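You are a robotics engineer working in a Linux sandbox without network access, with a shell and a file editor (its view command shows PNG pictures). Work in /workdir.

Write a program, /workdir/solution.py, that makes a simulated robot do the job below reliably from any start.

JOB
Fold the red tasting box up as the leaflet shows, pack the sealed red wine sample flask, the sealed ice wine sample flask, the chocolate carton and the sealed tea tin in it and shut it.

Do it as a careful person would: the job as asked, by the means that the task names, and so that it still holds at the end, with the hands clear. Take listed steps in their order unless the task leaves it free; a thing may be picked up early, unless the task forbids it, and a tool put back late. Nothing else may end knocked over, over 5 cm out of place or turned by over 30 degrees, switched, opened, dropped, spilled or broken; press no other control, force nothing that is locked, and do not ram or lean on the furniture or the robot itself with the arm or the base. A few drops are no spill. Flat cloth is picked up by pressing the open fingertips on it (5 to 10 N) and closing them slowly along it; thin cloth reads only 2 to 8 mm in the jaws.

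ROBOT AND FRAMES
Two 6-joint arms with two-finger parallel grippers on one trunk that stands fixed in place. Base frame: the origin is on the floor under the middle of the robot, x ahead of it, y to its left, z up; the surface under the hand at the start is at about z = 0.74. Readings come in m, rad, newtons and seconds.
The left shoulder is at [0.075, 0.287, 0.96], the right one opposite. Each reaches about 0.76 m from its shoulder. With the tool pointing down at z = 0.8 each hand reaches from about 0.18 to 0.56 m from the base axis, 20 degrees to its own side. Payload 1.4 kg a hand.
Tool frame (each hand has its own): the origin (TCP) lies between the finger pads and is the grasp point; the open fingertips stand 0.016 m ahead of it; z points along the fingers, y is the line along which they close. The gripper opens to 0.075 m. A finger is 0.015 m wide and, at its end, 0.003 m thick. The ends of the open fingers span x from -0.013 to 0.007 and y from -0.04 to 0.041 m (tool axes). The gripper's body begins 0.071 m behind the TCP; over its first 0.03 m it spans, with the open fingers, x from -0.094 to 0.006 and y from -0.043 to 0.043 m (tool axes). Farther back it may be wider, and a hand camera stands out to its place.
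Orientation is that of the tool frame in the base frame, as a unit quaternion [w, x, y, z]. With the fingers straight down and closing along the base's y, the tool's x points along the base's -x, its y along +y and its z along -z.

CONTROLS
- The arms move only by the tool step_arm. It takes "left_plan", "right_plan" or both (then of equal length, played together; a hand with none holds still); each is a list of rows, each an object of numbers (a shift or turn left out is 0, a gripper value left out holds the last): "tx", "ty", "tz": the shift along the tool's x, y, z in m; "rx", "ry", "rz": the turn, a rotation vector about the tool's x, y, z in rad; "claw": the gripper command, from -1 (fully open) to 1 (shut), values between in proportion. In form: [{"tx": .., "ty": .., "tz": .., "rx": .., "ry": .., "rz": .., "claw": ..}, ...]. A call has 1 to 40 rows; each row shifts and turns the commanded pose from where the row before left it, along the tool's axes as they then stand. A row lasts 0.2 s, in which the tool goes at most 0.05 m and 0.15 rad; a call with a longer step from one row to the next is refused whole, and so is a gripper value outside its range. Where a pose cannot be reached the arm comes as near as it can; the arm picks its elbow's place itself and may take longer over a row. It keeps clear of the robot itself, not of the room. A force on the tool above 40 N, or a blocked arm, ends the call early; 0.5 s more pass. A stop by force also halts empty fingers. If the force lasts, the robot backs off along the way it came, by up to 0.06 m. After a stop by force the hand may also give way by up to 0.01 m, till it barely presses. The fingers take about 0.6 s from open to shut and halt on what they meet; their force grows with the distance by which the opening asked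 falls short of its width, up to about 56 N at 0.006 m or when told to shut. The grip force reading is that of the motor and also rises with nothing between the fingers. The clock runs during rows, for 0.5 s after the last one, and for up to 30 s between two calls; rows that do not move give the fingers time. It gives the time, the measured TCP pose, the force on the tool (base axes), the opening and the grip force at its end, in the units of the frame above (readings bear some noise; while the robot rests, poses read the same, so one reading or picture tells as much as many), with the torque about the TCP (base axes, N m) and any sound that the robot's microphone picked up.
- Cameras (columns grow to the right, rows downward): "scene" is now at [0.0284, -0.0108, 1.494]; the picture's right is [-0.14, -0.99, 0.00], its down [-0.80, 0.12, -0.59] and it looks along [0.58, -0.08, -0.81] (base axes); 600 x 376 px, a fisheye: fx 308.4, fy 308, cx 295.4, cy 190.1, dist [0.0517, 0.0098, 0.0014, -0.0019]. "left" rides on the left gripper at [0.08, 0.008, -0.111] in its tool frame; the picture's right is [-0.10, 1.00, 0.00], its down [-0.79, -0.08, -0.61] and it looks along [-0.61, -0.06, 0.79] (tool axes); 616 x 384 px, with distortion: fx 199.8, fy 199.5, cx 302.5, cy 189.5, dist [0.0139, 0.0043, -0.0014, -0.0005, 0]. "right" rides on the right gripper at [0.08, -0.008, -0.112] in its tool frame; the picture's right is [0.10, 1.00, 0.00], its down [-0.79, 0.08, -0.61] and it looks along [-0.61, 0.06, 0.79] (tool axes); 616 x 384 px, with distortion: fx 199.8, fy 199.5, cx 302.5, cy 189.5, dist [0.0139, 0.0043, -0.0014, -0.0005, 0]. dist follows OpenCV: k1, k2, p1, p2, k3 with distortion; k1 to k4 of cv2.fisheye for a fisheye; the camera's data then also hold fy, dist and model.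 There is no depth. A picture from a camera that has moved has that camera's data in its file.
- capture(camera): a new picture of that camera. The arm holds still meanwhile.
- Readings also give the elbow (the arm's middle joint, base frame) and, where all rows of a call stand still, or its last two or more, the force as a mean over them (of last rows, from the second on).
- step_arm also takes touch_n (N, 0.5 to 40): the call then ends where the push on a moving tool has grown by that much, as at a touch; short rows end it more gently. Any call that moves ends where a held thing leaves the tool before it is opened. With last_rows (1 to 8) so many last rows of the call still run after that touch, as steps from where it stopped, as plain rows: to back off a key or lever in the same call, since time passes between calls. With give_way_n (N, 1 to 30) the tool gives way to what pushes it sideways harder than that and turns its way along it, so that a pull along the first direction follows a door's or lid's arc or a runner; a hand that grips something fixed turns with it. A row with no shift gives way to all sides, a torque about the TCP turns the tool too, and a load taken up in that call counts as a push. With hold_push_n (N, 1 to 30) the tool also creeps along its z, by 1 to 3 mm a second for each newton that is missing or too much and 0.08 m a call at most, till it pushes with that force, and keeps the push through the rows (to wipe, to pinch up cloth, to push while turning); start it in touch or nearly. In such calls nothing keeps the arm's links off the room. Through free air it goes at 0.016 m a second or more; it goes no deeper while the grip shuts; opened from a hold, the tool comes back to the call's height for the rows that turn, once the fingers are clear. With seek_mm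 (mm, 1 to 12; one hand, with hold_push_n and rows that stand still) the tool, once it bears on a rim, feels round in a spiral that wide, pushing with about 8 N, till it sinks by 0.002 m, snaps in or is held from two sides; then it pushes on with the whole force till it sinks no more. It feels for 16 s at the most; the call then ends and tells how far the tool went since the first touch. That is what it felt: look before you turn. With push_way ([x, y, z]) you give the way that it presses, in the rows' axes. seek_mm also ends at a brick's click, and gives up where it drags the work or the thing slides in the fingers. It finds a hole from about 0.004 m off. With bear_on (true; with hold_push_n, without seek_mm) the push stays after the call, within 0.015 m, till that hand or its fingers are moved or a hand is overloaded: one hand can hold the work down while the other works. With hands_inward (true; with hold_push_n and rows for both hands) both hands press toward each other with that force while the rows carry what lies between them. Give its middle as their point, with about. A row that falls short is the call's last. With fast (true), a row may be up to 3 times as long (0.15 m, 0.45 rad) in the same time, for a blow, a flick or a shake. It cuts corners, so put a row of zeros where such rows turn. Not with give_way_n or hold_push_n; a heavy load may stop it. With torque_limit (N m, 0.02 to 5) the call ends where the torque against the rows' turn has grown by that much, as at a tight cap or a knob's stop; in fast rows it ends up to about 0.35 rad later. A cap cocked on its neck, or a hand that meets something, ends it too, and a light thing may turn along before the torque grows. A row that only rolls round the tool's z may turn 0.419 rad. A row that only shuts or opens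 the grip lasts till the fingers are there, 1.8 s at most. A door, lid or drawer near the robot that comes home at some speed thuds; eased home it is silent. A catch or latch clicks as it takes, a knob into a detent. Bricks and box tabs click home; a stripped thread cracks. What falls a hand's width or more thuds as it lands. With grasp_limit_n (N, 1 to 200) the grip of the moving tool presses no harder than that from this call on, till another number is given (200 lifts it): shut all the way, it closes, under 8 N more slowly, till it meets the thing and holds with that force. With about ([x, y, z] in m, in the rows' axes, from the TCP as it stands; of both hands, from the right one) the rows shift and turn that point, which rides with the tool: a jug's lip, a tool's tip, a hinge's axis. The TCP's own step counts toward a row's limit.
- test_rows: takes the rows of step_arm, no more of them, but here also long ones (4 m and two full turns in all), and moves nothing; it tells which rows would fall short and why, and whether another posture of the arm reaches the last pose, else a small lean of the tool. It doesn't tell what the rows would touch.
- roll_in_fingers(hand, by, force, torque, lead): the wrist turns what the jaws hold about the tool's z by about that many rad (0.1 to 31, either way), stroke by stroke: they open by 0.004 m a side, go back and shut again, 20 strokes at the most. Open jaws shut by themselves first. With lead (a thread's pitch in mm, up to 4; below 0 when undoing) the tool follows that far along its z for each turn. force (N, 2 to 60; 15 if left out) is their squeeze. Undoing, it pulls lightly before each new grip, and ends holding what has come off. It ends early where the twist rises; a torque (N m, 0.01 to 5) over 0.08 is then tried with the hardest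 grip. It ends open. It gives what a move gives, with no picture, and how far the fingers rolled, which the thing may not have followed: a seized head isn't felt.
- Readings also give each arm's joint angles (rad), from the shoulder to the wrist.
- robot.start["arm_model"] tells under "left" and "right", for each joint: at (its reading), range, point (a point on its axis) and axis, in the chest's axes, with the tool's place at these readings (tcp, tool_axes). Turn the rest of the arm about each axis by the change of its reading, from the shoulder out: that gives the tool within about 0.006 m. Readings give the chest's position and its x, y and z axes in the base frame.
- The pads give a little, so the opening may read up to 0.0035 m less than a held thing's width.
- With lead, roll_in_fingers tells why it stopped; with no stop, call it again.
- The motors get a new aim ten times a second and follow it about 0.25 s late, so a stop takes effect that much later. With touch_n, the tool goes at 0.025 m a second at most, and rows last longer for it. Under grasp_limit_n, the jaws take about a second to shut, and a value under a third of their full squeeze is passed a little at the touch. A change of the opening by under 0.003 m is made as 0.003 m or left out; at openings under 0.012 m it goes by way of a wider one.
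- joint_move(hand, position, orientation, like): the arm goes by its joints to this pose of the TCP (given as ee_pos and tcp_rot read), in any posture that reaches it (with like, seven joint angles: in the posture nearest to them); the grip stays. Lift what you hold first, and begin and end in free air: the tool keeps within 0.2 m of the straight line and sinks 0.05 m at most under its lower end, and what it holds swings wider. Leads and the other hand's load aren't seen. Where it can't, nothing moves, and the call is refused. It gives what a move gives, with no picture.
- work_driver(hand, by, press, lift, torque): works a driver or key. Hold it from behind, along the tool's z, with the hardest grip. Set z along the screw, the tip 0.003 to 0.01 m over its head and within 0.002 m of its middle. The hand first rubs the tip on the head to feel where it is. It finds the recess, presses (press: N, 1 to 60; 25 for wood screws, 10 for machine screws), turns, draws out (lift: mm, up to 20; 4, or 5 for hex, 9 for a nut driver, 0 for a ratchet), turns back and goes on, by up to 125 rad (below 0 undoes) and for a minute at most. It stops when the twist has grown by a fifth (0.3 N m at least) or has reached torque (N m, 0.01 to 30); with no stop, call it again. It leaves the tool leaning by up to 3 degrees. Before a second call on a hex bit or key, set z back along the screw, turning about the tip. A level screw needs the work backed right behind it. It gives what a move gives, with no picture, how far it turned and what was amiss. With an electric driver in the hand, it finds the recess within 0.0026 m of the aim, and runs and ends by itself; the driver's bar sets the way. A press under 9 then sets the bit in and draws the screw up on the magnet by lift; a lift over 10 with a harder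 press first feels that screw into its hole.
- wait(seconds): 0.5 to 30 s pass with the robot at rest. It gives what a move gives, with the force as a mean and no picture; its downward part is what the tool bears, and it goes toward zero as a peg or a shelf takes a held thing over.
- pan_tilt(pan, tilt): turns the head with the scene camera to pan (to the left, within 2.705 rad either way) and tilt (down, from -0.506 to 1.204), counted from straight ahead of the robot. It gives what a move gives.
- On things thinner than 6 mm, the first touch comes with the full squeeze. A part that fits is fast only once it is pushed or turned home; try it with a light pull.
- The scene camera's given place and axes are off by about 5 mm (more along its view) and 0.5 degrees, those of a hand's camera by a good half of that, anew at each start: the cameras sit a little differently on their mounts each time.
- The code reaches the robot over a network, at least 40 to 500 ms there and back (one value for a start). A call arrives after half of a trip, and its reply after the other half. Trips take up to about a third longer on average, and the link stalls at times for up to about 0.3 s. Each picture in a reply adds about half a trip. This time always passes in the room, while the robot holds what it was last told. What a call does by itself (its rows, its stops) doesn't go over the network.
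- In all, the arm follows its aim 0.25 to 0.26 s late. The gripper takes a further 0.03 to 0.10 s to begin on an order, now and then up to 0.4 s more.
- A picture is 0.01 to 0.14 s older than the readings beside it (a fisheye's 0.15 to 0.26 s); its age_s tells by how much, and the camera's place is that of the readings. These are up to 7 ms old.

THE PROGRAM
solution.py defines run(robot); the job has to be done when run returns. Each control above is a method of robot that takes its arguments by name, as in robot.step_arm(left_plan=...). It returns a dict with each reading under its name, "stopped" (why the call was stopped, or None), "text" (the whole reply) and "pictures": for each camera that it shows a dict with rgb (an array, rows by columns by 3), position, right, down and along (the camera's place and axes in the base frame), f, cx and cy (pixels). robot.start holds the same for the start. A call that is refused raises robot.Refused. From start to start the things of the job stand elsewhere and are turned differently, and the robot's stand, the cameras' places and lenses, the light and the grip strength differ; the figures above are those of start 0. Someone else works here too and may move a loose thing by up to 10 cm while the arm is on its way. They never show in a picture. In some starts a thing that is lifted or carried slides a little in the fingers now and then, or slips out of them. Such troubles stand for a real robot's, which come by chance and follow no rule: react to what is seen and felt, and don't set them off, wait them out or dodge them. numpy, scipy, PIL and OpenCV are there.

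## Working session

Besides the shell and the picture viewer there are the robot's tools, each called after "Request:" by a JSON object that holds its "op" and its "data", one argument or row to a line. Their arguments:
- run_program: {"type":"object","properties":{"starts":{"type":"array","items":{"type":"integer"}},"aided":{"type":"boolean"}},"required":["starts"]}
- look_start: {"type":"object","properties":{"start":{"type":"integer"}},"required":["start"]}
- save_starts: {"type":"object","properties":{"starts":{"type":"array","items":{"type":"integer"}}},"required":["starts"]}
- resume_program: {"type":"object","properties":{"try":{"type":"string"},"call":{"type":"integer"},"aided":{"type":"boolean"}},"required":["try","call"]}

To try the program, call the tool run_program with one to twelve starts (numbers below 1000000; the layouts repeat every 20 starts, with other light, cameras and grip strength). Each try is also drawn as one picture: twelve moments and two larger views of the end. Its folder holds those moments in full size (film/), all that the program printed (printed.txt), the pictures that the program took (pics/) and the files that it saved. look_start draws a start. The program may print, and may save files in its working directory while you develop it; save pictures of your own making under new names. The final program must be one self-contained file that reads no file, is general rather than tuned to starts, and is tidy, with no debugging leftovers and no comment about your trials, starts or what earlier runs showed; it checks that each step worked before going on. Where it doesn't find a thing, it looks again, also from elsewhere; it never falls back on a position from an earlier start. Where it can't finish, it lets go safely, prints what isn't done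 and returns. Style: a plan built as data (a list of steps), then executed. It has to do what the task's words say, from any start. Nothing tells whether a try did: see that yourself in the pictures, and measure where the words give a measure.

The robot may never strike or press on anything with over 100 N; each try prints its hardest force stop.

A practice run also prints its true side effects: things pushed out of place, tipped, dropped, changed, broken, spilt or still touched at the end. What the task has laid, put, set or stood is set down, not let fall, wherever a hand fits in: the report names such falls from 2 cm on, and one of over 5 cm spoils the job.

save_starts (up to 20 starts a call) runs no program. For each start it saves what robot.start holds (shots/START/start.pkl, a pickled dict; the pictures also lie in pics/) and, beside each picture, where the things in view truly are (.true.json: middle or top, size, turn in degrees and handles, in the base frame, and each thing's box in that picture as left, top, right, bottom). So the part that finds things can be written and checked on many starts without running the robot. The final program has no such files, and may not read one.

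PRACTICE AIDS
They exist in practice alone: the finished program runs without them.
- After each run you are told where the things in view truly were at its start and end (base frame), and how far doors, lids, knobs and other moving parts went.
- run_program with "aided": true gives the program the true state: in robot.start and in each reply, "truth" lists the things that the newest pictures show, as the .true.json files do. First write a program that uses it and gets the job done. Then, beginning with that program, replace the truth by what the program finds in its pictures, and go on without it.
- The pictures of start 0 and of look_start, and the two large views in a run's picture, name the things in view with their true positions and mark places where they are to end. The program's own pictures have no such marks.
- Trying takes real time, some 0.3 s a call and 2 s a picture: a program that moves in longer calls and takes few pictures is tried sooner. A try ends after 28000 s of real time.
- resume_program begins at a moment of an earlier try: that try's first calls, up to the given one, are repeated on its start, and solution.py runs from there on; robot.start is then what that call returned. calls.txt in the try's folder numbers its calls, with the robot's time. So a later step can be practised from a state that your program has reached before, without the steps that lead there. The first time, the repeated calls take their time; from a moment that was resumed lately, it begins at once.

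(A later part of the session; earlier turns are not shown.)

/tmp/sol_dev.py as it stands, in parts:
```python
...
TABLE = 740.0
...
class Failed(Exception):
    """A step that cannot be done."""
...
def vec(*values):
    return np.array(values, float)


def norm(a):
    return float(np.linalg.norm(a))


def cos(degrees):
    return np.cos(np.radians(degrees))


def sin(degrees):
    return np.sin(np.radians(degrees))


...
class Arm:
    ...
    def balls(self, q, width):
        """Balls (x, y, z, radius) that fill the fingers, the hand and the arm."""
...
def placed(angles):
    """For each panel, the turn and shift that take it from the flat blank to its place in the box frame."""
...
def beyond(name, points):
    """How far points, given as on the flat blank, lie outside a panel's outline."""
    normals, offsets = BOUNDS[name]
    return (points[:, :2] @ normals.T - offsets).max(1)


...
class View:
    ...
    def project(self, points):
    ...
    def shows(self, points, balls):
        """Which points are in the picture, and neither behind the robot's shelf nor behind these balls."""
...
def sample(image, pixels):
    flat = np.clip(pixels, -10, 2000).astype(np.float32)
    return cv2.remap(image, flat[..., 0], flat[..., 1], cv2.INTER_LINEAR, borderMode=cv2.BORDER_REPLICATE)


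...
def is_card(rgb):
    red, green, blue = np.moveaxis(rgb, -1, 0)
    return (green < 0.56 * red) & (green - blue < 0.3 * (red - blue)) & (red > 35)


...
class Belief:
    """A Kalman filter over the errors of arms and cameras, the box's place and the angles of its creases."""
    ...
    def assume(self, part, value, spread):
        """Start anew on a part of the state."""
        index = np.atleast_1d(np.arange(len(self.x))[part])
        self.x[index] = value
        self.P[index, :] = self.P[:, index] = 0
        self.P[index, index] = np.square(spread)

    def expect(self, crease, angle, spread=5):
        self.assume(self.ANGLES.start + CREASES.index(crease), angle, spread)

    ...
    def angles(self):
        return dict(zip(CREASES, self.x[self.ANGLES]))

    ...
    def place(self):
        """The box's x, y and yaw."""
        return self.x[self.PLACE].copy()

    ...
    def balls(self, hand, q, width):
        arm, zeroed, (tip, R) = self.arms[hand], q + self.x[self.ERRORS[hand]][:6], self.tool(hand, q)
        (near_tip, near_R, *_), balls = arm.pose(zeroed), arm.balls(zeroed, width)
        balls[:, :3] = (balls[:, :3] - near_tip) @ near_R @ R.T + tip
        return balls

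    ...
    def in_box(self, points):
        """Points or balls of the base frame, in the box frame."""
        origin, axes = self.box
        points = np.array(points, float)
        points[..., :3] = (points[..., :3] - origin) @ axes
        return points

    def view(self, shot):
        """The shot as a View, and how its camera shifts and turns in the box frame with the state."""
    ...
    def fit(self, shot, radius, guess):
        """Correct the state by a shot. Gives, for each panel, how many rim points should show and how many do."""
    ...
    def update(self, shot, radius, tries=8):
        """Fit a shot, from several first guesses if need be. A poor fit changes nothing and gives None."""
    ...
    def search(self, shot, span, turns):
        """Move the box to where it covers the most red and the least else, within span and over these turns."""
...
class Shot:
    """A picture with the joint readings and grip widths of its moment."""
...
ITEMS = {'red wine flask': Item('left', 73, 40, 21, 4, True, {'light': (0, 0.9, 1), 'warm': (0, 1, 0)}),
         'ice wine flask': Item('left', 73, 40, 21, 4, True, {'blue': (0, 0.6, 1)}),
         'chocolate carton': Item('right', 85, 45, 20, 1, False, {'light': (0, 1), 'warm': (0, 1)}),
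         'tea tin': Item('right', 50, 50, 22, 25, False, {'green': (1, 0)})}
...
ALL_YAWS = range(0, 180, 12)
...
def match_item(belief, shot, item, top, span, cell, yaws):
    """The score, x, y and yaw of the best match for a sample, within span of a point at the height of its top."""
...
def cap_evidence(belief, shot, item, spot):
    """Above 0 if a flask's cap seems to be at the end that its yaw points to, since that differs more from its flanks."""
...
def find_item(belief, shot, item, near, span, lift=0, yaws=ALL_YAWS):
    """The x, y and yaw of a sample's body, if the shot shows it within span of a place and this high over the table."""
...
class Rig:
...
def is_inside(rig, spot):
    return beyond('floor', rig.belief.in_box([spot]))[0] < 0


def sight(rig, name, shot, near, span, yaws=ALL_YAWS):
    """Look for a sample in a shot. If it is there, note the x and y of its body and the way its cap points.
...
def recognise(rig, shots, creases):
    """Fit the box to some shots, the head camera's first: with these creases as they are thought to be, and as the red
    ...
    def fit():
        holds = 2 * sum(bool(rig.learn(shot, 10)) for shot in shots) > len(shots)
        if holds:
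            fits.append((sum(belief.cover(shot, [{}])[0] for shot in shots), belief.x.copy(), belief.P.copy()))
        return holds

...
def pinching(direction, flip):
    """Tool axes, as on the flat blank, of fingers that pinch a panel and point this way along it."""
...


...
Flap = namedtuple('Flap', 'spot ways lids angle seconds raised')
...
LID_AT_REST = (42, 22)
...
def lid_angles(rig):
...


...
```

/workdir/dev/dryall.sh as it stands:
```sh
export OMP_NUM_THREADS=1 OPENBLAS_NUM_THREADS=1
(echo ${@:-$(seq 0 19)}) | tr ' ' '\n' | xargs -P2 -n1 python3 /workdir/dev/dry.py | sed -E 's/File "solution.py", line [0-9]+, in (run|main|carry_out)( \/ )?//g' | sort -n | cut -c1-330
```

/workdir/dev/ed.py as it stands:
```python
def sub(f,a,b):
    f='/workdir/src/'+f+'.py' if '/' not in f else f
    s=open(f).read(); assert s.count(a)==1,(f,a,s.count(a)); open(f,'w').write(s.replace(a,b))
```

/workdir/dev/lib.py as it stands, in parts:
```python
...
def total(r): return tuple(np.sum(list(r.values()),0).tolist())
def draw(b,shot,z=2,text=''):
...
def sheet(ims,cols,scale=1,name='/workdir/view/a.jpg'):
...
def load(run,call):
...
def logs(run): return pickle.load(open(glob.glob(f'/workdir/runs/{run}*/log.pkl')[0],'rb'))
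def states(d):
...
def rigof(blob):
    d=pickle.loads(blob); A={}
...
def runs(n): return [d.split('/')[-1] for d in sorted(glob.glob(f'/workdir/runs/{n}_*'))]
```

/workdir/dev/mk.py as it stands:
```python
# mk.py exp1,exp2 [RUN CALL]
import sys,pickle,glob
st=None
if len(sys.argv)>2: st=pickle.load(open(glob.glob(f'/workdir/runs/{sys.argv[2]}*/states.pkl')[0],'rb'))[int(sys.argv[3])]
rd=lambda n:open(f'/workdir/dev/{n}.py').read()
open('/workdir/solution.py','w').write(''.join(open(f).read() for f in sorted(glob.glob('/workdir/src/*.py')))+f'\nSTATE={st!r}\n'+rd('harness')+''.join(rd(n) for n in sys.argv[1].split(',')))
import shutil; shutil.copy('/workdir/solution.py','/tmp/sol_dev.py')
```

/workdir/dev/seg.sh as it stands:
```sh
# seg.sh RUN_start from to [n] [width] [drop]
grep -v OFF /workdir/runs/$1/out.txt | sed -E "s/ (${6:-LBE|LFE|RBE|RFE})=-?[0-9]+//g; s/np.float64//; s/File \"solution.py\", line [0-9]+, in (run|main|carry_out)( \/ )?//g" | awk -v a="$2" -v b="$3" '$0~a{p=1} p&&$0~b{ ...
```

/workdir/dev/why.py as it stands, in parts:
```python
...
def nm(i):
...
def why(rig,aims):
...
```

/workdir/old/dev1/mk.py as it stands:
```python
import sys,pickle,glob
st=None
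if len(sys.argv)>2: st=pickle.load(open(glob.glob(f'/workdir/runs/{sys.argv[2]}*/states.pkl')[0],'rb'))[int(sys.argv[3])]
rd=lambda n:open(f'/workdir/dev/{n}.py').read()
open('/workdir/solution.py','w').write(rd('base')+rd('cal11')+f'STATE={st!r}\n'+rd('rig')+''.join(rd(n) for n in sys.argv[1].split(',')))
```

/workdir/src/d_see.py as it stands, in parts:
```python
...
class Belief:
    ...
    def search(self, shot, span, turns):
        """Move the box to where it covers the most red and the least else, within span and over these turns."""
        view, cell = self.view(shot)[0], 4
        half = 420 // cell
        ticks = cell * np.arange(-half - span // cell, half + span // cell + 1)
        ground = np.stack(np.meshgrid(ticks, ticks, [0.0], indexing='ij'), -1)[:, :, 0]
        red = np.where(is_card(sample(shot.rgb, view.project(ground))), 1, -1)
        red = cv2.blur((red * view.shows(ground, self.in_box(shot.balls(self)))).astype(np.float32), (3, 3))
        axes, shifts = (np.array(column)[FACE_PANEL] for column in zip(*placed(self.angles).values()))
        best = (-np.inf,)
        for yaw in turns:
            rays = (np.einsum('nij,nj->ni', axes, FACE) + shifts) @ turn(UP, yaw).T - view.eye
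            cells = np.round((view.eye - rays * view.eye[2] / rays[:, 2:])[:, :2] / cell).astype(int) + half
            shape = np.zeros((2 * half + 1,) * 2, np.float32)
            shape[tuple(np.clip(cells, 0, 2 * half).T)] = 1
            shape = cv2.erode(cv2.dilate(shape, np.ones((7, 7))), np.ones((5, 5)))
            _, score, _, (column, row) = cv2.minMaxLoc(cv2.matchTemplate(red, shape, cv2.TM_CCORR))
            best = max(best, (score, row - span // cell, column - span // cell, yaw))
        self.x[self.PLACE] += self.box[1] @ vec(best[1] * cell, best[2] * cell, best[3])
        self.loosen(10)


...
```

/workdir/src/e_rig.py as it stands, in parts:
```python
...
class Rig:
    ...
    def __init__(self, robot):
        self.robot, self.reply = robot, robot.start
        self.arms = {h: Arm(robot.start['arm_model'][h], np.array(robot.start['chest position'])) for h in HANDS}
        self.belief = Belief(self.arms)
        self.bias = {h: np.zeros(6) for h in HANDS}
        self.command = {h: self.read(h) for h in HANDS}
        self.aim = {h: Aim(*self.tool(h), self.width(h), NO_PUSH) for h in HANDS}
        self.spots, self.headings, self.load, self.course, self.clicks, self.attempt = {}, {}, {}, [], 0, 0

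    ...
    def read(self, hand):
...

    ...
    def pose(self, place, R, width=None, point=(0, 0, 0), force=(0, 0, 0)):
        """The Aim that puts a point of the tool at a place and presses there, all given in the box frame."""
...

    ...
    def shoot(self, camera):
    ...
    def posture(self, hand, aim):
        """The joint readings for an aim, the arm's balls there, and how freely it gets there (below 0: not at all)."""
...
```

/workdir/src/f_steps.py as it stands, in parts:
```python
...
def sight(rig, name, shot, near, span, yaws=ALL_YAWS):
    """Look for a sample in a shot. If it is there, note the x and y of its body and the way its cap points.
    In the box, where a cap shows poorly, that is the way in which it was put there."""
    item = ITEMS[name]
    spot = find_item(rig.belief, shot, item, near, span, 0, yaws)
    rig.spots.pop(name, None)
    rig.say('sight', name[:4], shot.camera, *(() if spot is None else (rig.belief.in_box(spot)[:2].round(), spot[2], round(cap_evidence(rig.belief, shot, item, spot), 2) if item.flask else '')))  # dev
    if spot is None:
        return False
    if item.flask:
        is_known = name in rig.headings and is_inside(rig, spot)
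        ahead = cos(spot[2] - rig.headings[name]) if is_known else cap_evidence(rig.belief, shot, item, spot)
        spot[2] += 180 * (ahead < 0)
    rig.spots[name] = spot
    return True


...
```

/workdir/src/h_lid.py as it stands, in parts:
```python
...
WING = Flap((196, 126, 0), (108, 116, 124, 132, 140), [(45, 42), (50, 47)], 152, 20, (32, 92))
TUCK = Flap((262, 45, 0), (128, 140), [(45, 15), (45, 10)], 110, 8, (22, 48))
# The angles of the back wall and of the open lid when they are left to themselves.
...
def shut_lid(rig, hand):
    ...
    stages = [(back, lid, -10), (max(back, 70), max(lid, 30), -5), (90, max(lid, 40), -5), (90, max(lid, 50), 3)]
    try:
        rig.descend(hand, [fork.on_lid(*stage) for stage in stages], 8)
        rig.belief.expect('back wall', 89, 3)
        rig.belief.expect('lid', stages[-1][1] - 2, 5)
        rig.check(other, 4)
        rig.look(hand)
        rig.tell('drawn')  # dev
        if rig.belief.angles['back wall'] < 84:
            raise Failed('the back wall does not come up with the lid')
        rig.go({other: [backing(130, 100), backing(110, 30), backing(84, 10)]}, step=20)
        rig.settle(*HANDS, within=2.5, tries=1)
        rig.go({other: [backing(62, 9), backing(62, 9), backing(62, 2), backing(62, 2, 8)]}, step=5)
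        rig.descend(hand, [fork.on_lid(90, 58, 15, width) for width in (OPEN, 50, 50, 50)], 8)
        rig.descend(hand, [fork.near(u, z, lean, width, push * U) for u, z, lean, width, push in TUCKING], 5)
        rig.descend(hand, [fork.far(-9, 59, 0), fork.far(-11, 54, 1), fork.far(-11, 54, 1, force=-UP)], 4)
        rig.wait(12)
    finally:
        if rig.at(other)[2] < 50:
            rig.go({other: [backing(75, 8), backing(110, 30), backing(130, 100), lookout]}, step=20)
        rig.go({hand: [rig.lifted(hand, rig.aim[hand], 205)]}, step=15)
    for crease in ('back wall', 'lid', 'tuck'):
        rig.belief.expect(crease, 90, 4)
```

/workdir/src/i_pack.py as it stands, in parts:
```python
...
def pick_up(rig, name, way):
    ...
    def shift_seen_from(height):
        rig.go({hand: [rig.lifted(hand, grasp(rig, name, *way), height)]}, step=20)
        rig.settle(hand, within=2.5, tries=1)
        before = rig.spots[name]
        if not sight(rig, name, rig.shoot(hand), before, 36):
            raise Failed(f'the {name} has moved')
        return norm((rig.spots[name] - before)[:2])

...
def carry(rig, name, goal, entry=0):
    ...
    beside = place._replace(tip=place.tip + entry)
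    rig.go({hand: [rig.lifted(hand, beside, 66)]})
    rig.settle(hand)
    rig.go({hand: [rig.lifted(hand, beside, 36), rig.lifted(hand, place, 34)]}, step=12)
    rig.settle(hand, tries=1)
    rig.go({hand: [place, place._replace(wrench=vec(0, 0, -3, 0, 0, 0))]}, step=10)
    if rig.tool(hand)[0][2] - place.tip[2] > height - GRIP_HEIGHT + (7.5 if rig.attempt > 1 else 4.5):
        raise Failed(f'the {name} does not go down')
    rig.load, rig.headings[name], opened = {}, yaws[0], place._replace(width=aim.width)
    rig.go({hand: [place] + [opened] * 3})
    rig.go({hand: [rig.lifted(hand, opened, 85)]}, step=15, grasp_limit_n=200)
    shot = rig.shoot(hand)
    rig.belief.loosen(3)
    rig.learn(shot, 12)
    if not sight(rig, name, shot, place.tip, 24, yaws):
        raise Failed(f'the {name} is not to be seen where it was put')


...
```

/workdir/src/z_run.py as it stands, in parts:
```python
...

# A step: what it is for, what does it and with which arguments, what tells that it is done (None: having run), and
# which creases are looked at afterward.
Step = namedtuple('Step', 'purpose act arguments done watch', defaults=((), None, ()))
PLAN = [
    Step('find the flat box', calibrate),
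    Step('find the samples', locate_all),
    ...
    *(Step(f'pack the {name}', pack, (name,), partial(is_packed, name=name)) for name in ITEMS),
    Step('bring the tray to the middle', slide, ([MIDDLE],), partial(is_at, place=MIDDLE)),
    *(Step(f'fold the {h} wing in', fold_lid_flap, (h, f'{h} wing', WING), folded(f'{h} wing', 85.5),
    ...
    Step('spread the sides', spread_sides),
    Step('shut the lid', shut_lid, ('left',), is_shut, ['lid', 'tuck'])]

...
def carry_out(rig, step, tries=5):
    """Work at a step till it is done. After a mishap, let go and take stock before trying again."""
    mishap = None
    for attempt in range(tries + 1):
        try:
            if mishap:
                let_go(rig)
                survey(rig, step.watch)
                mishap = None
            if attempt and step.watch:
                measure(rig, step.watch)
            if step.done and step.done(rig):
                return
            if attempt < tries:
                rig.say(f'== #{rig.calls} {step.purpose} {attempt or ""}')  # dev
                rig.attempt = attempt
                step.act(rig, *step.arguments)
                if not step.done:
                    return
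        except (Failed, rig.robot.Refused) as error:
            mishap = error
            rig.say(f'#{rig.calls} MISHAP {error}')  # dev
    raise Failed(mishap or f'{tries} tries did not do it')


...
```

```bash
cd /workdir; grep -E '^sight ice|^held' runs/051_start69/out.txt; sh dev/seg.sh 051_start77 'shut the lid' 'xxx' 22 200 'FW|IW|LBE|LFE|RBE|RFE|WT'; echo; sh dev/seg.sh 051_start77 'fold the tuck' 'shut the lid' 22 200 'FW|IW|LBE|LFE|RBE|RFE|WT'
```

```text
sight ice  scene [ 64. 190.] 1.5 0.51
sight ice  scene [ 91. 208.] 1.5 0.54
held 4 sense -1.0 height 5.7
sight ice  scene [119. 196.] 1.5 0.62
sight ice  left [119. 197.] 3.0 0.54
sight ice  left [119. 196.] 3.0 0.35
sight ice  left [119. 196.] 3.0 -0.03
held 3 sense -1.0 height 6.3
sight ice  left [19. 17.] 179.74960103366686 -0.47
held 2 sense 1.0 height 5.6
held 0 sense 1.0 height 5.8
held 1 sense 1.0 height 5.2
== #407 shut the lid 
#410 shut_lid l 149,10,110 e 1,0,1 F 0,0,2 w75 | BW=41 L=21 LS=89 LW=90 RS=89 RW=82 T=62 B341,-4,741,0,0
#411 descend l -28,6,122 e 16,-4,7 F 2,0,2 w75 r -13,-199,127 e 1,0,-3 F 1,0,0 w75 | BW=90 L=37 LS=90 LW=90 RW=82 T=62 B339,-4,741,0,0
#413 [drawn] t=983 est BW=92 L=35 LS=91 LW=89 RS=90 RW=87 T=64 B341,-3,0 | true BW=90 L=37 LS=90 LW=90 RW=82 T=62 B339,-4,741,0,0
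#414 shut_lid r 86,10,3 e 2,-1,-7 F 0,-2,2 w0 | BW=90 L=37 LW=90 RW=82 T=62 B339,-4,741,0,0
#416 shut_lid r 65,15,1 e 3,-2,-1 F -2,-3,11 w0 | BW=90 L=37 LS=90 LW=90 T=62 B338,-5,741,0,0
#417 !! [('stopped in row 6 (left hand)', 'the held thing left the tool; the commanded pose is now the measured one')]
#418 go l -27,-2,119 e 11,-12,10 F 4,0,4 w49 r 65,14,1 e 3,-3,-1 F 1,-2,10 w0 | BW=90 L=4 LS=90 LW=90 RW=82 T=120 B279,-13,741,-1,0
#418 descend l -27,-2,119 e 11,-12,10 F 4,0,4 w49 r 65,14,1 e 3,-3,-1 F 1,-2,10 w0 | BW=90 L=4 LS=90 LW=90 RW=82 T=120 B279,-13,741,-1,0
#419 !! [('stopped in row 6 (left hand)', 'the held thing left the tool; the commanded pose is now the measured one')]
#420 go l -10,-1,80 e 17,-11,21 F 0,1,9 w54 r 65,14,1 e 3,-2,-1 F 3,1,11 w0 | BW=47 L=67 LS=90 LW=90 RW=80 T=86 B278,-13,741,-1,0
#420 descend l -10,-1,80 e 17,-11,21 F 0,1,9 w54 r 65,14,1 e 3,-2,-1 F 3,1,11 w0 | BW=47 L=67 LS=90 LW=90 RW=80 T=86 B278,-13,741,-1,0
#421 shut_lid r -12,-199,133 e -2,2,3 F 1,1,-1 w75 | BW=46 L=68 LS=90 LW=90 RW=79 T=85 B278,-13,741,-1,0
#422 shut_lid l -38,14,191 e -11,4,-14 F 0,1,-1 w54 | BW=48 L=37 LS=90 LW=90 RS=90 RW=78 T=71 B270,-8,741,0,0
#422 MISHAP something is in the way of the left hand
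#423 let_go l -48,15,185 e -10,1,-6 F 0,1,1 w68 r -16,-199,134 e -4,0,2 F 0,1,0 w75 | BW=48 L=37 LS=90 LW=90 RS=90 RW=78 T=71 B270,-8,741,0,0
#426 pinned l -47,16,186 e -9,2,-6 F -1,-1,0 w68 r -14,-197,133 e -2,1,1 F 0,0,0 w75 | BW=48 L=37 LS=90 LW=90 RS=90 RW=78 T=71 B270,-8,741,0,0
FAILED fit: searching
FAILED fit: searching
FAILED fit: searching
#428 MISHAP the box does not look as it should
#429 let_go l -48,415,183 e -3,-8,-2 F 0,0,0 w75 r -44,-424,186 e -1,1,-1 F -1,0,0 w75 | L=37 LS=90 LW=90 RS=90 RW=78 T=71 B270,-8,741,0,0

== #387 fold the tuck in 
tuck 128 (45, 10) 110.0 20
#389 fold_lid_flap l -25,96,51 e 0,0,0 F -1,1,11 w0 | L=19 LS=91 LW=90 RW=90 T=-7 B340,-5,741,0,0
#392 fold_lid_flap r 179,-46,146 e -2,-1,-10 F 4,0,0 w46 | L=19 LS=91 LW=90 RW=90 T=-7 B340,-5,741,0,0
#393 pinch r 166,-47,150 e -5,-2,-12 F 1,0,0 w1 | L=24 LS=91 LW=90 RW=90 T=15 B340,-5,741,0,0
#394 fold_lid_flap r 159,-46,137 e 11,-1,-6 F 1,-2,2 w1 | L=27 LS=91 RW=82 T=105 B341,-4,741,0,0
#396 fold_lid_flap r 161,-47,147 e 3,-2,-10 F -2,0,-2 w1 | L=22 LS=91 LW=90 RW=82 T=62 B341,-4,741,0,0
#397 fold_lid_flap r 17,-43,171 e 11,2,-5 F 1,-3,1 w1 | L=35 LS=92 LW=90 RW=82 T=44 B341,-4,743,0,1
#399 fold_lid_flap r 145,-46,154 e 4,-1,-8 F -2,-1,0 w1 | L=24 LS=91 LW=90 RW=82 T=66 B341,-3,741,0,0
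#400 fold_lid_flap r 129,-76,175 e 7,4,-8 F 2,1,0 w24 | L=21 LS=91 LW=90 RW=82 T=62 B341,-3,741,0,0
#404 [lid,tuck] t=955 est BW=46 L=13 LS=91 LW=89 RS=90 RW=87 T=69 B343,-2,0 | true LS=91 LW=90 RS=90 RW=82 B341,-3,741,0,0
== #404 spread the sides 
#407 spread_sides l -22,92,75 e -2,1,-5 F -1,1,-1 w0 r -22,-90,72 e -2,1,-8 F 0,1,-1 w0 | LS=89 LW=90 RS=89 RW=82 B341,-4,741,0,0
```

```bash
cd /workdir; for d in runs/050_* runs/051_*; do grep -q '^tuck' $d/out.txt && echo "$(basename $d | tail -c 3) $(grep -h '^tuck' $d/out.txt | head -1 | cut -c6-) $(grep -h '\[lid,tuck\]' $d/out.txt | head -1 | cut -d'|' -f1 | grep -o -E ' (LW|RW|T)=[0-9]+' | tr -d '\n') DRAWN $(grep -h '\[drawn\]' $d/out.txt | head -1 | grep -o -E ' (BW|L|LW|RW|T)=[0-9]+| \|' | tr -d '\n')"; done; grep -h -E '^sight (red|ice)' runs/05[01]*/out.txt | awk '{gsub(/[][]/," "); k=($5<100&&$5>-100&&$4<70&&$4>-70)?"in":"out"; v=$7<0?-$7:$7; a[k" "$3]=a[k" "$3]" "v} END{for(k in a){n=split(a[k],x," "); m=0;s=0;l=0; for(i=1;i<=n;i++){s+=x[i]; if(x[i]>m)m=x[i]; if(x[i]<0.12)l++}; print k,n,"mean",s/n,"max",m,"weak",l}}'
```

```text
41 130 (45, 15) 110.0 25  LW=88 RW=87 T=62 DRAWN  BW=92 L=47 LW=88 RW=87 T=62 | BW=90 L=47 LW=90 RW=90 T=62
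42 140 (45, 15) 110.0 30  LW=88 RW=87 T=64 DRAWN  BW=91 L=47 LW=88 RW=87 T=64 | BW=90 L=47 LW=90 RW=90 T=64
43 140 (45, 15) 110.0 30  LW=88 RW=89 T=65 DRAWN  BW=92 L=47 LW=88 RW=89 T=65 | BW=90 L=48 LW=90 RW=91 T=64
44 150 (45, 15) 110.0 30  LW=85 RW=89 DRAWN  BW=92 L=46 LW=85 RW=89 T=65 | BW=90 L=47 LW=87 RW=90 T=64
50 150 (45, 15) 110.0 30  LW=86 RW=88 T=64 DRAWN  BW=91 L=47 LW=86 RW=88 T=65 | BW=90 L=48 LW=89 RW=91 T=65
52 140 (45, 15) 110.0 25  LW=89 RW=89 T=63 DRAWN  BW=93 L=45 LW=89 RW=89 T=63 | BW=90 L=47 LW=91 RW=90 T=63
53 130 (45, 15) 110.0 25  LW=88 RW=89 T=63 DRAWN  BW=91 L=48 LW=88 RW=89 T=63 | BW=90 L=48 LW=90 RW=90 T=62
60 128 (45, 10) 110.0 25  LW=87 RW=88 T=66 DRAWN  BW=91 L=47 LW=87 RW=88 T=65 | BW=90 L=47 LW=88 RW=90 T=63
65 128 (45, 15) 110.0 20  LW=89 RW=88 T=62 DRAWN  BW=91 L=45 LW=89 RW=88 T=62 | BW=90 L=46 LW=91 RW=90 T=62
66 128 (45, 10) 110.0 20  LW=89 RW=89 T=66 DRAWN  BW=92 L=46 LW=89 RW=89 T=62 | BW=90 L=48 LW=90 RW=89 T=60
67 128 (45, 15) 110.0 20  LW=86 RW=88 T=64 DRAWN  BW=91 L=46 LW=86 RW=88 T=63 | BW=90 L=47 LW=87 RW=90 T=62
68 128 (45, 10) 110.0 20  LW=87 RW=88 T=63 DRAWN  BW=92 L=46 LW=87 RW=89 T=64 | BW=90 L=48 LW=90 RW=91 T=63
71 128 (45, 10) 110.0 15  LW=89 RW=87 T=61 DRAWN  BW=92 L=46 LW=89 RW=87 T=61 | BW=90 L=48 LW=91 RW=89 T=61
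74 128 (45, 10) 110.0 20  LW=89 RW=88 T=66 DRAWN  BW=92 L=46 LW=89 RW=88 T=64 | BW=90 L=48 LW=91 RW=89 T=63
75 128 (45, 10) 110.0 20  LW=88 RW=88 T=63 DRAWN  BW=90 L=48 LW=88 RW=88 T=63 | BW=90 L=48 LW=90 RW=90 T=62
76 128 (45, 15) 110.0 20  LW=89 RW=88 T=64 DRAWN  BW=91 L=46 LW=89 RW=88 T=64 | BW=90 L=46 LW=91 RW=90 T=63
77 128 (45, 10) 110.0 20  LW=89 RW=87 T=69 DRAWN  BW=92 L=35 LW=89 RW=87 T=64 | BW=90 L=37 LW=90 RW=82 T=62
78 128 (45, 15) 110.0 25  LW=87 RW=87 T=63 DRAWN  BW=92 L=47 LW=88 RW=87 T=63 | BW=90 L=48 LW=90 RW=90 T=63
in left 40 mean 1.4845 max 2.37 weak 0
out left 147 mean 1.77605 max 3.26 weak 3
out scene 186 mean 1.19618 max 2.83 weak 0
```

```bash
cd /workdir; cat > dev/t.py <<'EOF'
__name__='x'
exec(open('/workdir/dev/why.py').read())
def gap(angles,name,balls):
    R,shift=placed(angles)[name]; flat=(balls[:,:3]-shift)@R; d=np.hypot(np.maximum(beyond(name,flat),0),flat[:,2])-balls[:,3]; return f'{d.min():.0f} {nm(d.argmin())}'
rig=load('051_start77',394)
for v in (45,25,5):
 for way in (120,128,140,150):
  o=[]
  for T in (20,60,85,110):
    A={'back wall':45,'lid':10,'tuck':T,'right wing':90,'left wing':90}; R,shift=placed(A)['tuck']
    aim=rig.pose(R@vec(262,-v,0)+shift,R@pinching(way,1),0); q,b,f=rig.posture('right',aim); o.append(f"{T}: {gap(A,'right wing',rig.belief.in_box(b[0]))} f{f:.0f}")
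  print(v,way,*o,sep=' | ')
EOF
python3 dev/t.py; for d in 77 66 68 71 74; do sh dev/seg.sh 051_start$d 'fold the tuck' 'shut the lid' 6 120 'FW|IW|LBE|LFE|RBE|RFE|WT|LS|RS' | tail -2; done
```

```text
45 | 120 | 20: 46 finger f39 | 60: 30 finger f102 | 85: 7 finger f102 | 110: -3 finger f44
45 | 128 | 20: 51 finger f2 | 60: 36 palm3 f102 | 85: 14 finger f102 | 110: 6 finger f48
45 | 140 | 20: 43 finger f-27 | 60: 45 palm3 f102 | 85: 25 finger f102 | 110: 19 finger f64
45 | 150 | 20: 33 finger f-45 | 60: 52 finger f102 | 85: 34 finger f102 | 110: 28 finger f86
25 | 120 | 20: 56 finger f39 | 60: 27 palm3 f102 | 85: 16 palm2 f102 | 110: -1 palm3 f48
25 | 128 | 20: 63 finger f-7 | 60: 36 palm3 f102 | 85: 26 finger f102 | 110: 10 palm3 f54
25 | 140 | 20: 55 finger f-30 | 60: 49 palm3 f102 | 85: 40 finger f102 | 110: 28 palm3 f72
25 | 150 | 20: 46 finger f-50 | 60: 61 palm3 f102 | 85: 51 finger f102 | 110: 42 palm3 f97
5 | 120 | 20: 47 palm29 f38 | 60: 32 palm3 f102 | 85: 23 palm2 f102 | 110: 11 palm3 f53
5 | 128 | 20: 56 palm29 f-2 | 60: 43 palm3 f102 | 85: 36 palm2 f102 | 110: 23 palm3 f61
5 | 140 | 20: 67 finger f-34 | 60: 59 palm3 f102 | 85: 47 palm29 f102 | 110: 41 palm29 f82
5 | 150 | 20: 59 finger f-56 | 60: 72 palm29 f102 | 85: 49 palm29 f102 | 110: 45 palm29 f102
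#393 pinch r 166,-47,150 e -5,-2,-12 F 1,0,0 w1 | L=24 LW=90 RW=90 T=15 B340,-5,741,0,0
#394 fold_lid_flap r 159,-46,137 e 11,-1,-6 F 1,-2,2 w1 | L=27 RW=82 T=105 B341,-4,741,0,0
#382 pinch r 166,-48,154 e -5,-3,-7 F -2,0,-1 w1 | BW=37 L=24 LW=90 RW=91 T=15 B341,-2,741,-1,0
#383 fold_lid_flap r 149,-49,142 e 1,-4,-1 F 0,0,1 w1 | BW=34 L=28 RW=89 T=103 B341,-2,741,-1,0
#410 pinch r 167,-48,163 e -1,-3,-1 F 2,0,0 w1 | BW=37 L=25 LW=90 RW=91 T=17 B339,-1,741,0,0
#411 fold_lid_flap r 153,-48,141 e 4,-3,-2 F 0,-1,2 w1 | BW=34 L=22 RW=91 T=107 B339,-1,741,0,0
#378 pinch r 166,-49,158 e -3,-4,-5 F 2,0,1 w1 | BW=35 L=28 LW=91 RW=89 T=12 B337,9,741,-1,0
#379 fold_lid_flap r 151,-51,142 e 2,-6,-1 F -2,0,-1 w1 | BW=32 L=27 RW=89 T=104 B337,9,741,-1,0
#412 pinch r 171,-46,155 e -4,-1,-5 F 8,1,0 w1 | L=23 LW=91 RW=90 T=16 B358,3,741,-2,0
#413 fold_lid_flap r 153,-45,139 e 4,0,-4 F 1,0,2 w1 | L=24 RW=89 T=107 B359,4,741,-1,0
```

```bash
cd /workdir; cat > dev/t.py <<'EOF'
exec(open('/workdir/dev/lib.py').read())
rig=load('051_start77',427); L=[l for l in logs('051_start77') if l['call']==428][0]; sh=Shot(*L['shot']); b=rig.belief
rig.measured=rig.cheat=rig.tell=lambda *a:None
_s,_r,_u=Belief.search,Belief.revise,Belief.fit
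def st(): A=b.angles; return f"{b.place.round()} BW {A['back wall']:.0f} L {A['lid']:.0f} T {A['tuck']:.0f}"
def s(*a): _s(*a); print('search',st())
def r(*a): x=_r(*a); x and print('revise',st()); return x
Belief.search,Belief.revise=s,r
try: recognise(rig,[sh],['lid','tuck'])
except Failed as e: print(e)
b.assume(b.PLACE,(270,-8,0),3)
for k,a in (('back wall',48),('lid',37),('tuck',71)): b.expect(k,a)
print(total(b.fit(sh,10,b.x.copy())),st())
sheet([draw(b,sh)[200:640,300:900]],1)
EOF
python3 dev/t.py
```

```text
FAILED fit: searching
search [381. -11.   0.] BW 92 L 35 T 64
FAILED fit: searching
search [381. -11.   0.] BW 92 L 35 T 64
FAILED fit: searching
search [377. -11.   0.] BW 92 L 35 T 64
the box does not look as it should
(255, 164) [272.  -8.  -0.] BW 50 L 36 T 72
```

View /workdir/view/a.jpg

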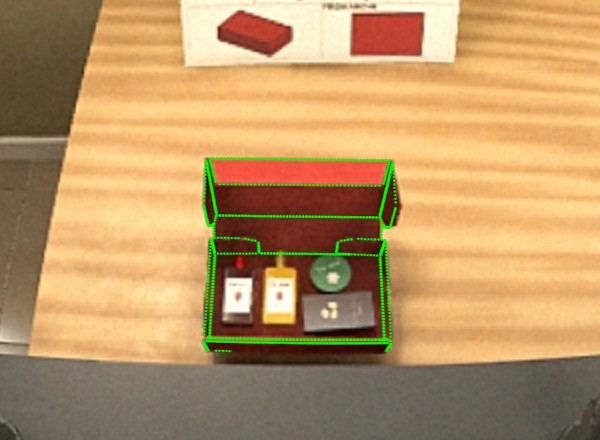

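```bash
cd /workdir; sed -i "s/^try: recognise/for k,a in (('back wall',42),('lid',22)): b.expect(k,a)\ntry: recognise/; s/^except Failed as e: print(e)/except Failed as e: print(e)\nprint('->',st())/" dev/t.py; python3 dev/t.py; sh dev/seg.sh 051_start60 'set the tea tin aside' 'right side up' 16 170; grep -m1 -A1 '#64 MISHAP' runs/051_start60/out.txt | cut -c1-200;  sh dev/seg.sh 051_start74 'right side up' 'up 1' 16 200;  sh dev/seg.sh 051_start75 'chocolate carton aside' 'tea tin' 70 100 | grep -E 'sight choc|way|MISHAP|shift_seen' | head -24
```

```text
revise [341.  -3.   0.] BW 66 L 48 T 64
FAILED fit: searching
search [201. -11.   0.] BW 42 L 22 T 64
revise [201. -11.   0.] BW 48 L -6 T 64
FAILED fit: searching
search [201. -11.   0.] BW 42 L 22 T 64
FAILED fit: searching
revise [201. -11.   0.] BW 48 L -6 T 64
search [197. -11.   0.] BW 48 L -6 T 64
the box does not look as it should
-> [341.  -3.   0.] BW 42 L 22 T 64
(255, 164) [272.  -8.  -0.] BW 50 L 36 T 72
== #52 set the tea tin aside 
#54 [] t=87 est  B295,-35,13 | true  B298,-33,741,14,0
sight red  scene [ 95. 229.] -1.5 2.34
sight ice  scene [220. 225.] 94.5 -0.36
sight choc scene [ -32. -342.] 0.0 
sight tea  scene [ 189. -238.] 0.0 
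aside [ 460. -375.    0.] 18
way ((330.0), 0) 15
sight tea  right [ 188. -235.] 0.0 
#57 shift_seen_from r 187,-238,31 e -1,-4,-5 F 3,-1,1 w72 |  B298,-33,741,14,0
sight tea  right [ 189. -235.] 0.0 
#60 shift_seen_from r 192,-234,12 e 3,1,5 F -5,-2,2 w72 |  B298,-33,741,14,0
sight tea  right [ 188. -235.] 0.0 
#63 pick_up r 189,-235,4 e 0,0,-3 F 2,0,0 w49 |  B298,-33,741,14,0
#64 !! [('stopped in row 6 (right hand)', 'the held thing left the tool; the commanded pose is now the measured one')]
#64 MISHAP a move was cut short (stopped in row 6 (right hand): the held thing left the tool; the commanded pose is now the measured one)
#64 MISHAP a move was cut short (stopped in row 6 (right hand): the held thing left the tool; the commanded pose is now the measured one)
#65 let_go l 109,453,190 e 0,0,0 F 0,0,-1 w14 r 137,-304,66 e -2,0,-5 F 1,0,1 w44 |  B298,-33,741,14,0
== #66 fold the right side up 
side [ -30. -106.    0.] [6. 2. 0.] 20
hold [-25.  38.   2.] [-0.79 -0.05 -0.61] [ 0.55 -0.48 -0.68] 24
#71 !! [('stopped in row 9 (right hand)', 'the arm was blocked; the commanded pose is now the measured one')]
#71 prise r -19,-108,8 e 0,0,0 F 1,0,0 w0 l -49,-11,10 e 0,0,0 F 0,0,0 w0 |  B434,140,741,-24,0
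#71 MISHAP a move was cut short (stopped in row 9 (right hand): the arm was blocked; the commanded pose is now the measured one)
#72 let_go l -51,-14,11 e -3,-3,1 F 2,0,5 w14 r -20,-107,6 e 0,1,-2 F 1,0,0 w14 |  B434,140,741,-24,0
#75 pinned l -53,-14,79 e -4,-3,-6 F 0,0,0 w14 r -18,-109,79 e 1,-1,-6 F 0,1,-2 w14 |  B434,140,741,-24,0
#77 REVISED RS 0->28
#77 [right side] t=119 est RS=3 B421,139,-24 | true  B434,140,741,-24,0
#81 [right side] t=124 est  B421,140,-24 | true  B434,140,741,-24,0
sight choc scene [-216. -178.] 16.5 
way ((16.5), 0) 15
sight choc right [-218. -178.] 16.5 
#38 shift_seen_from r -215,-176,36 e 2,2,2 F -1,-1,2 w67 |  B419,36,741,30,0
sight choc right [-218. -179.] 16.5 
#41 shift_seen_from r -218,-179,7 e 0,0,0 F -1,0,1 w67 |  B419,36,741,30,0
sight choc right [-188. -167.] 103.5 
#42 MISHAP the chocolate carton does not stay in its place
sight choc scene [-216. -178.] 16.5 
way ((16.5), 0) 15
sight choc right [-218. -178.] 16.5 
#53 shift_seen_from r -218,-179,33 e 0,-1,-1 F -1,-1,1 w67 |  B419,36,741,30,0
sight choc right [-217. -177.] 16.5 
#55 shift_seen_from r -217,-179,6 e 0,-2,-1 F 0,0,2 w67 |  B419,36,741,30,0
sight choc right [-183. -166.] 109.5 
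#56 MISHAP the chocolate carton does not stay in its place
sight choc scene [-216. -178.] 16.5 
way ((16.5), 0) 15
sight choc right [-217. -178.] 16.5 
#67 shift_seen_from r -217,-178,33 e 0,0,-1 F 0,1,1 w67 |  B419,36,741,30,0
sight choc right [-218. -179.] 16.5 
#69 shift_seen_from r -218,-179,6 e 0,0,-1 F 0,-1,1 w67 |  B419,36,741,30,0
sight choc right [-185. -167.] 109.5 
#70 MISHAP the chocolate carton does not stay in its place
```

```bash
cd /workdir; cat > dev/t1.py <<'EOF'
exec(open('/workdir/dev/lib.py').read())
ims=[]
for c in (39,42):
    rig=load('051_start75',c-1); L=[l for l in logs('051_start75') if l['call']>=c][0]; sh=Shot(*L['shot']); b=rig.belief; it=ITEMS['chocolate carton']; sp=rig.spots['chocolate carton']
    top=vec(*sp[:2],TABLE+20); print(L['call'],sp,vec(*match_item(b,sh,it,top,9,1,sp[2]+np.arange(-6,7,3))),vec(*match_item(b,sh,it,top,36,3,ALL_YAWS)),vec(*match_item(b,sh,it,top,36,3,[sp[2]])))
    ims.append(np.ascontiguousarray(sh.picture['rgb'][::-1,::-1,::-1]))
sheet(ims,2,0.8)
EOF
python3 dev/t1.py;  sh dev/seg.sh 051_start68 'pack the tea' 'tin 1' 20 110 'FW|IW|LBE|LFE|RFE|WT|LS' | tail -9; grep '^items' runs/051_start68/out.txt | sed -n 3p
```

```text
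40 [ 323.   -222.99   16.5 ] [   0.65  323.   -223.99   16.5 ] [   0.61  323.   -222.99   12.  ] [   0.64  323.   -222.99   16.5 ]
42 [ 323.   -223.99   16.5 ] [   0.61  323.   -222.99   16.5 ] [   0.59  341.   -199.99  108.  ] [   0.6   323.   -223.99   16.5 ]
held 6 sense 1.0 height 4.8
#310 carry r 22,-36,62 e -2,0,-4 F 2,1,1 w49 | BW=36 RBE=89 RS=92 B346,24,741,0,0
#313 carry r 31,-45,38 e 0,1,4 F 1,0,1 w49 | BW=36 RBE=89 RS=92 B346,24,741,0,0
#315 carry r 34,-45,13 e 3,1,5 F 0,0,8 w49 | BW=36 RBE=89 RS=92 B346,24,741,0,0
#315 MISHAP the tea tin does not go down
#317 let_go r 165,-232,12 e 4,-3,5 F 0,0,1 w49 | BW=36 RBE=89 RS=92 B346,24,741,0,0
#318 let_go l -45,406,190 e 1,0,0 F 0,-1,-1 w62 r 165,-235,12 e 0,-2,0 F 0,0,0 w63 | BW=36 RBE=89 RS=92 B346,2
#321 pinned l -45,407,191 e 1,1,1 F 0,0,0 w62 r 163,-235,81 e -1,-3,-4 F 1,0,0 w63 | BW=36 RBE=89 RS=92 B346,2
#323 [] t=684 est BW=36 RBE=89 RS=90 B349,23,0 | true RBE=89 RS=92 B346,24,741,0,0
items red 0,67,11,0 ice 1,16,11,0 cho -15,-54,11,270 tea 162,-232,10,136
```

View /workdir/view/a.jpg

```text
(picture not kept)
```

```bash
cd /workdir; cat > dev/t2.py <<'EOF'
exec(open('/workdir/dev/ed.py').read())
sub('h_lid',"Flap((262, 45, 0), (128, 140),","Flap((262, 15, 0), (131, 140),")
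sub('d_see',"red = np.where(is_card(sample(shot.rgb, view.project(ground))), 1, -1)","red = np.where(is_card(sample(shot.rgb, view.project(ground))), 1, -0.25)")
sub('f_steps','''    """Look for a sample in a shot. If it is there, note the x and y of its body and the way its cap points.
    In the box, where a cap shows poorly, that is the way in which it was put there."""
    item = ITEMS[name]
    spot = find_item(rig.belief, shot, item, near, span, 0, yaws)
    rig.spots.pop(name, None)
''','''    """Look for a sample in a shot. If it is there, note the x and y of its body and the way its cap points.
    The evidence for that way adds up for as long as a flask is found where it was thought to be."""
    item, last = ITEMS[name], rig.spots.pop(name, None)
    spot = find_item(rig.belief, shot, item, near, span, 0, yaws)
''')
sub('f_steps','''        is_known = name in rig.headings and is_inside(rig, spot)
        ahead = cos(spot[2] - rig.headings[name]) if is_known else cap_evidence(rig.belief, shot, item, spot)
        spot[2] += 180 * (ahead < 0)
''','''        ahead = cap_evidence(rig.belief, shot, item, spot)
        if last is not None and norm((spot - last)[:2]) < 20:
            ahead += rig.evidence[name] * cos(spot[2] - last[2])
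        spot[2] += 180 * (ahead < 0)
        rig.evidence[name] = abs(ahead)
''')
sub('e_rig','self.spots, self.headings,','self.spots, self.evidence,')
sub('i_pack','''    rig.load, rig.headings[name], opened = {}, yaws[0], place._replace(width=aim.width)
''','''    rig.load, opened = {}, place._replace(width=aim.width)
''')
sub('i_pack','''    if not sight(rig, name, shot, place.tip, 24, yaws):''','''    rig.spots[name] = vec(*place.tip[:2], yaws[0])
    if not sight(rig, name, shot, place.tip, 24, yaws):''')
sub('i_pack',"rig.shoot(hand), before, 36):","rig.shoot(hand), before, 36, before[2] + vec(0, -12, 12)):")
sub('h_lid','''        if rig.belief.angles['back wall'] < 84:
            raise Failed('the back wall does not come up with the lid')
''','''        if rig.belief.angles['back wall'] < 84 or sum(lid_angles(rig)) < 132:
            raise Failed('the lid does not come over freely')
''')
sub('h_lid','''    finally:
''','''    finally:
        for crease, angle in zip(('back wall', 'lid'), LID_AT_REST):
            rig.belief.expect(crease, angle + 6, 7)
''')
s=open('/workdir/src/z_run.py').read()
a=s.index("    Step('bring the tray"); b=s.index("    Step('shut the lid'")
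ready=s[a:b]
s=s[:a]+"    *LID_READY,\n"+s[b:]
s=s.replace("is_shut, ['lid', 'tuck'])]","is_shut, ['lid', 'tuck', 'left wing', 'right wing'], LID_READY)]")
s=s.replace("PLAN = [","LID_READY = [\n"+ready.rstrip().rstrip(',')+"]\nPLAN = [")
s=s.replace('''(None: having run), and
# which creases are looked at afterward.
Step = namedtuple('Step', 'purpose act arguments done watch', defaults=((), None, ()))''','''(None: having run),
# which creases are looked at afterward, and which earlier steps are seen to again before it is tried again.
Step = namedtuple('Step', 'purpose act arguments done watch needs', defaults=((), None, (), ()))''')
s=s.replace('''            if attempt < tries:
''','''            if attempt < tries:
                for earlier in step.needs if attempt else ():
                    carry_out(rig, earlier, 2)
''')
open('/workdir/src/z_run.py','w').write(s)
EOF
python3 dev/t2.py; python3 dev/t.py; grep -n headings src/*.py
```

```text
revise [341.  -3.   0.] BW 66 L 48 T 64
FAILED fit: searching
search [205. -11.   0.] BW 42 L 22 T 64
revise [205. -11.   0.] BW 42 L 6 T 64
FAILED fit: searching
search [205. -11.   0.] BW 42 L 22 T 64
FAILED fit: searching
revise [205. -11.   0.] BW 42 L 6 T 64
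search [209. -11.   0.] BW 42 L 6 T 64
the box does not look as it should
-> [341.  -3.   0.] BW 42 L 22 T 64
(255, 164) [272.  -8.  -0.] BW 50 L 36 T 72
```

```bash
cd /workdir; cat > dev/t1.py <<'EOF'
exec(open('/workdir/dev/lib.py').read())
rig=load('051_start77',427); L=[l for l in logs('051_start77') if l['call']==428][0]; sh=Shot(*L['shot']); b=rig.belief
for k,a in (('back wall',42),('lid',22)): b.expect(k,a)
b.search(sh,140,range(-90,91,3)); print(b.place)
m=cv2.resize(is_card(sh.rgb).astype(np.uint8)*255,None,fx=2,fy=2)[...,None].repeat(3,2)
sheet([draw(b,sh)[280:600,400:800],m[280:600,400:800]],2)
for A in ((48,28),(48,37),(55,40)):
    b.assume(b.PLACE,(341,-3,0),3)
    for k,a in zip(('back wall','lid'),A): b.expect(k,a)
    b.search(sh,140,range(-90,91,3)); print(A,b.place); b.search(sh,140,range(-90,91,3)); print(A,b.place)
EOF
python3 dev/t1.py
```

```text
[204.95 -11.22   0.1 ]
(48, 28) [229. -11.   0.]
(48, 28) [261. -11.   0.]
(48, 37) [253. -11.   0.]
(48, 37) [273. -11.   0.]
(55, 40) [281. -11.   0.]
(55, 40) [289.  -7.  -3.]
```

View /workdir/view/a.jpg

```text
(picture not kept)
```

```bash
cd /workdir; cat > dev/t2.py <<'EOF'
exec(open('/workdir/dev/ed.py').read())
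sub('d_see','''"""Move the box to where it covers the most red and the least else, within span and over these turns."""''',
'''"""Move the box to where it covers the most red, within span and over these turns. If that leaves it some play,
        as when the lid is less open than thought, its front goes to the edge of the red."""''')
sub('d_see','''        red = np.where(is_card(sample(shot.rgb, view.project(ground))), 1, -0.25)
        red = cv2.blur((red * view.shows(ground, self.in_box(shot.balls(self)))).astype(np.float32), (3, 3))
''','''        red = is_card(sample(shot.rgb, view.project(ground))) & view.shows(ground, self.in_box(shot.balls(self)))
        red = cv2.blur(red.astype(np.float32), (3, 3))
''')
sub('d_see','''            _, score, _, (column, row) = cv2.minMaxLoc(cv2.matchTemplate(red, shape, cv2.TM_CCORR))
''','''            covered = cv2.matchTemplate(red, shape, cv2.TM_CCORR)
            _, score, _, (column, row) = cv2.minMaxLoc(covered + 4 * np.arange(len(covered))[:, None])
''')
EOF
python3 dev/t2.py; python3 dev/t.py; sed -i "s/(('back wall',42),('lid',22))/(('back wall',48),('lid',28))/" dev/t.py; python3 dev/t.py
cat > dev/t1.py <<'EOF'
exec(open('/workdir/dev/lib.py').read())
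o=[]
for d in runs('049')+runs('050')+runs('051'):
    L=logs(d)[0]; S=states(d); b=rigof(S[0]).belief; sh=Shot(*L['shot'])
    b.assume(b.PLACE,(400,0,0),10); b.search(sh,240,range(-180,180,3)); p=b.place; r=b.update(sh,8)
    o.append((d[-2:],*(b.place-p).round().astype(int).tolist(),r and round(total(r)[1]/total(r)[0],2)))
print(*o)
EOF
python3 dev/t1.py
```

```text
revise [341.  -3.   0.] BW 66 L 48 T 64
FAILED fit: searching
search [245. -11.   0.] BW 42 L 22 T 64
-> [272.  -8.  -0.] BW 50 L 36 T 65
(254, 161) [272.  -8.  -0.] BW 50 L 36 T 72
revise [341.  -3.   0.] BW 66 L 48 T 64
FAILED fit: searching
search [257. -11.   0.] BW 48 L 28 T 64
-> [273.  -8.  -0.] BW 52 L 34 T 65
(253, 160) [272.  -8.  -0.] BW 50 L 36 T 72
('25', -11, -5, 1, 0.99) ('28', 1, 1, 1, 1.0) ('29', 2, 4, -1, 0.98) ('30', -8, -2, 1, 1.0) ('31', 1, -2, 0, 1.0) ('32', -9, 0, 2, 1.0) ('33', 4, -4, 0, 0.99) ('35', 1, 2, 0, 0.92) ('36', -4, 0, 1, 1.0) ('37', -26, -5, 0, 0.99) ('38', 2, -3, 0, 0.98) ('39', 2, -1, -1, 1.0) ('40', 0, -2, 1, 1.0) ('41', 0, 1, -1, 1.0) ('42', -1, 2, 1, 1.0) ('43', 1, -7, 1, 1.0) ('44', 3, -3, 0, 1.0) ('49', 1, 0, 0, 0.98) ('50', 1, 0, 1, 0.99) ('51', -3, -2, 1, 1.0) ('52', -4, 2, -1, 0.99) ('53', 3, -2, -1, 0.99) ('54', -2, 1, 1, 0.98) ('57', 0, 0, 0, None) ('60', -2, -1, -2, 1.0) ('65', -12, -3, 1, 1.0) ('66', 0, -4, 1, 1.0) ('67', -5, 4, -1, 1.0) ('68', 3, 1, 1, 1.0) ('69', -2, -4, -1, 0.98) ('71', -9, -2, 0, 0.99) ('74', -8, -8, 2, 0.98) ('75', 3, 1, 0, 0.92) ('76', -3, -5, 1, 1.0) ('77', -25, -5, 0, 1.0) ('78', -5, 0, 0, 1.0)
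```

```bash
cd /workdir; cat > dev/t2.py <<'EOF'
exec(open('/workdir/dev/ed.py').read())
sub('d_see','''            _, score, _, (column, row) = cv2.minMaxLoc(covered + 4 * np.arange(len(covered))[:, None])
''','''            covered += 5 * sin(self.angles['back wall']) * np.arange(len(covered))[:, None]
            _, score, _, (column, row) = cv2.minMaxLoc(covered)
''')
EOF
python3 dev/t2.py; python3 dev/t.py | tail -2; sed -i 's/^print(\*o)/print(np.abs([x[1:4] for x in o]).max(0), min(x[4] or 0 for x in o))/' dev/t1.py; python3 dev/t1.py; python3 dev/mk.py e9; (sh dev/dryall.sh $(seq 81 99) 200 > /tmp/mc2.txt 2>&1 &) ; sleep 420
```

```text
-> [273.  -8.  -0.] BW 52 L 34 T 65
(253, 160) [272.  -8.  -0.] BW 50 L 36 T 72
[18  8  2] 0.92
```

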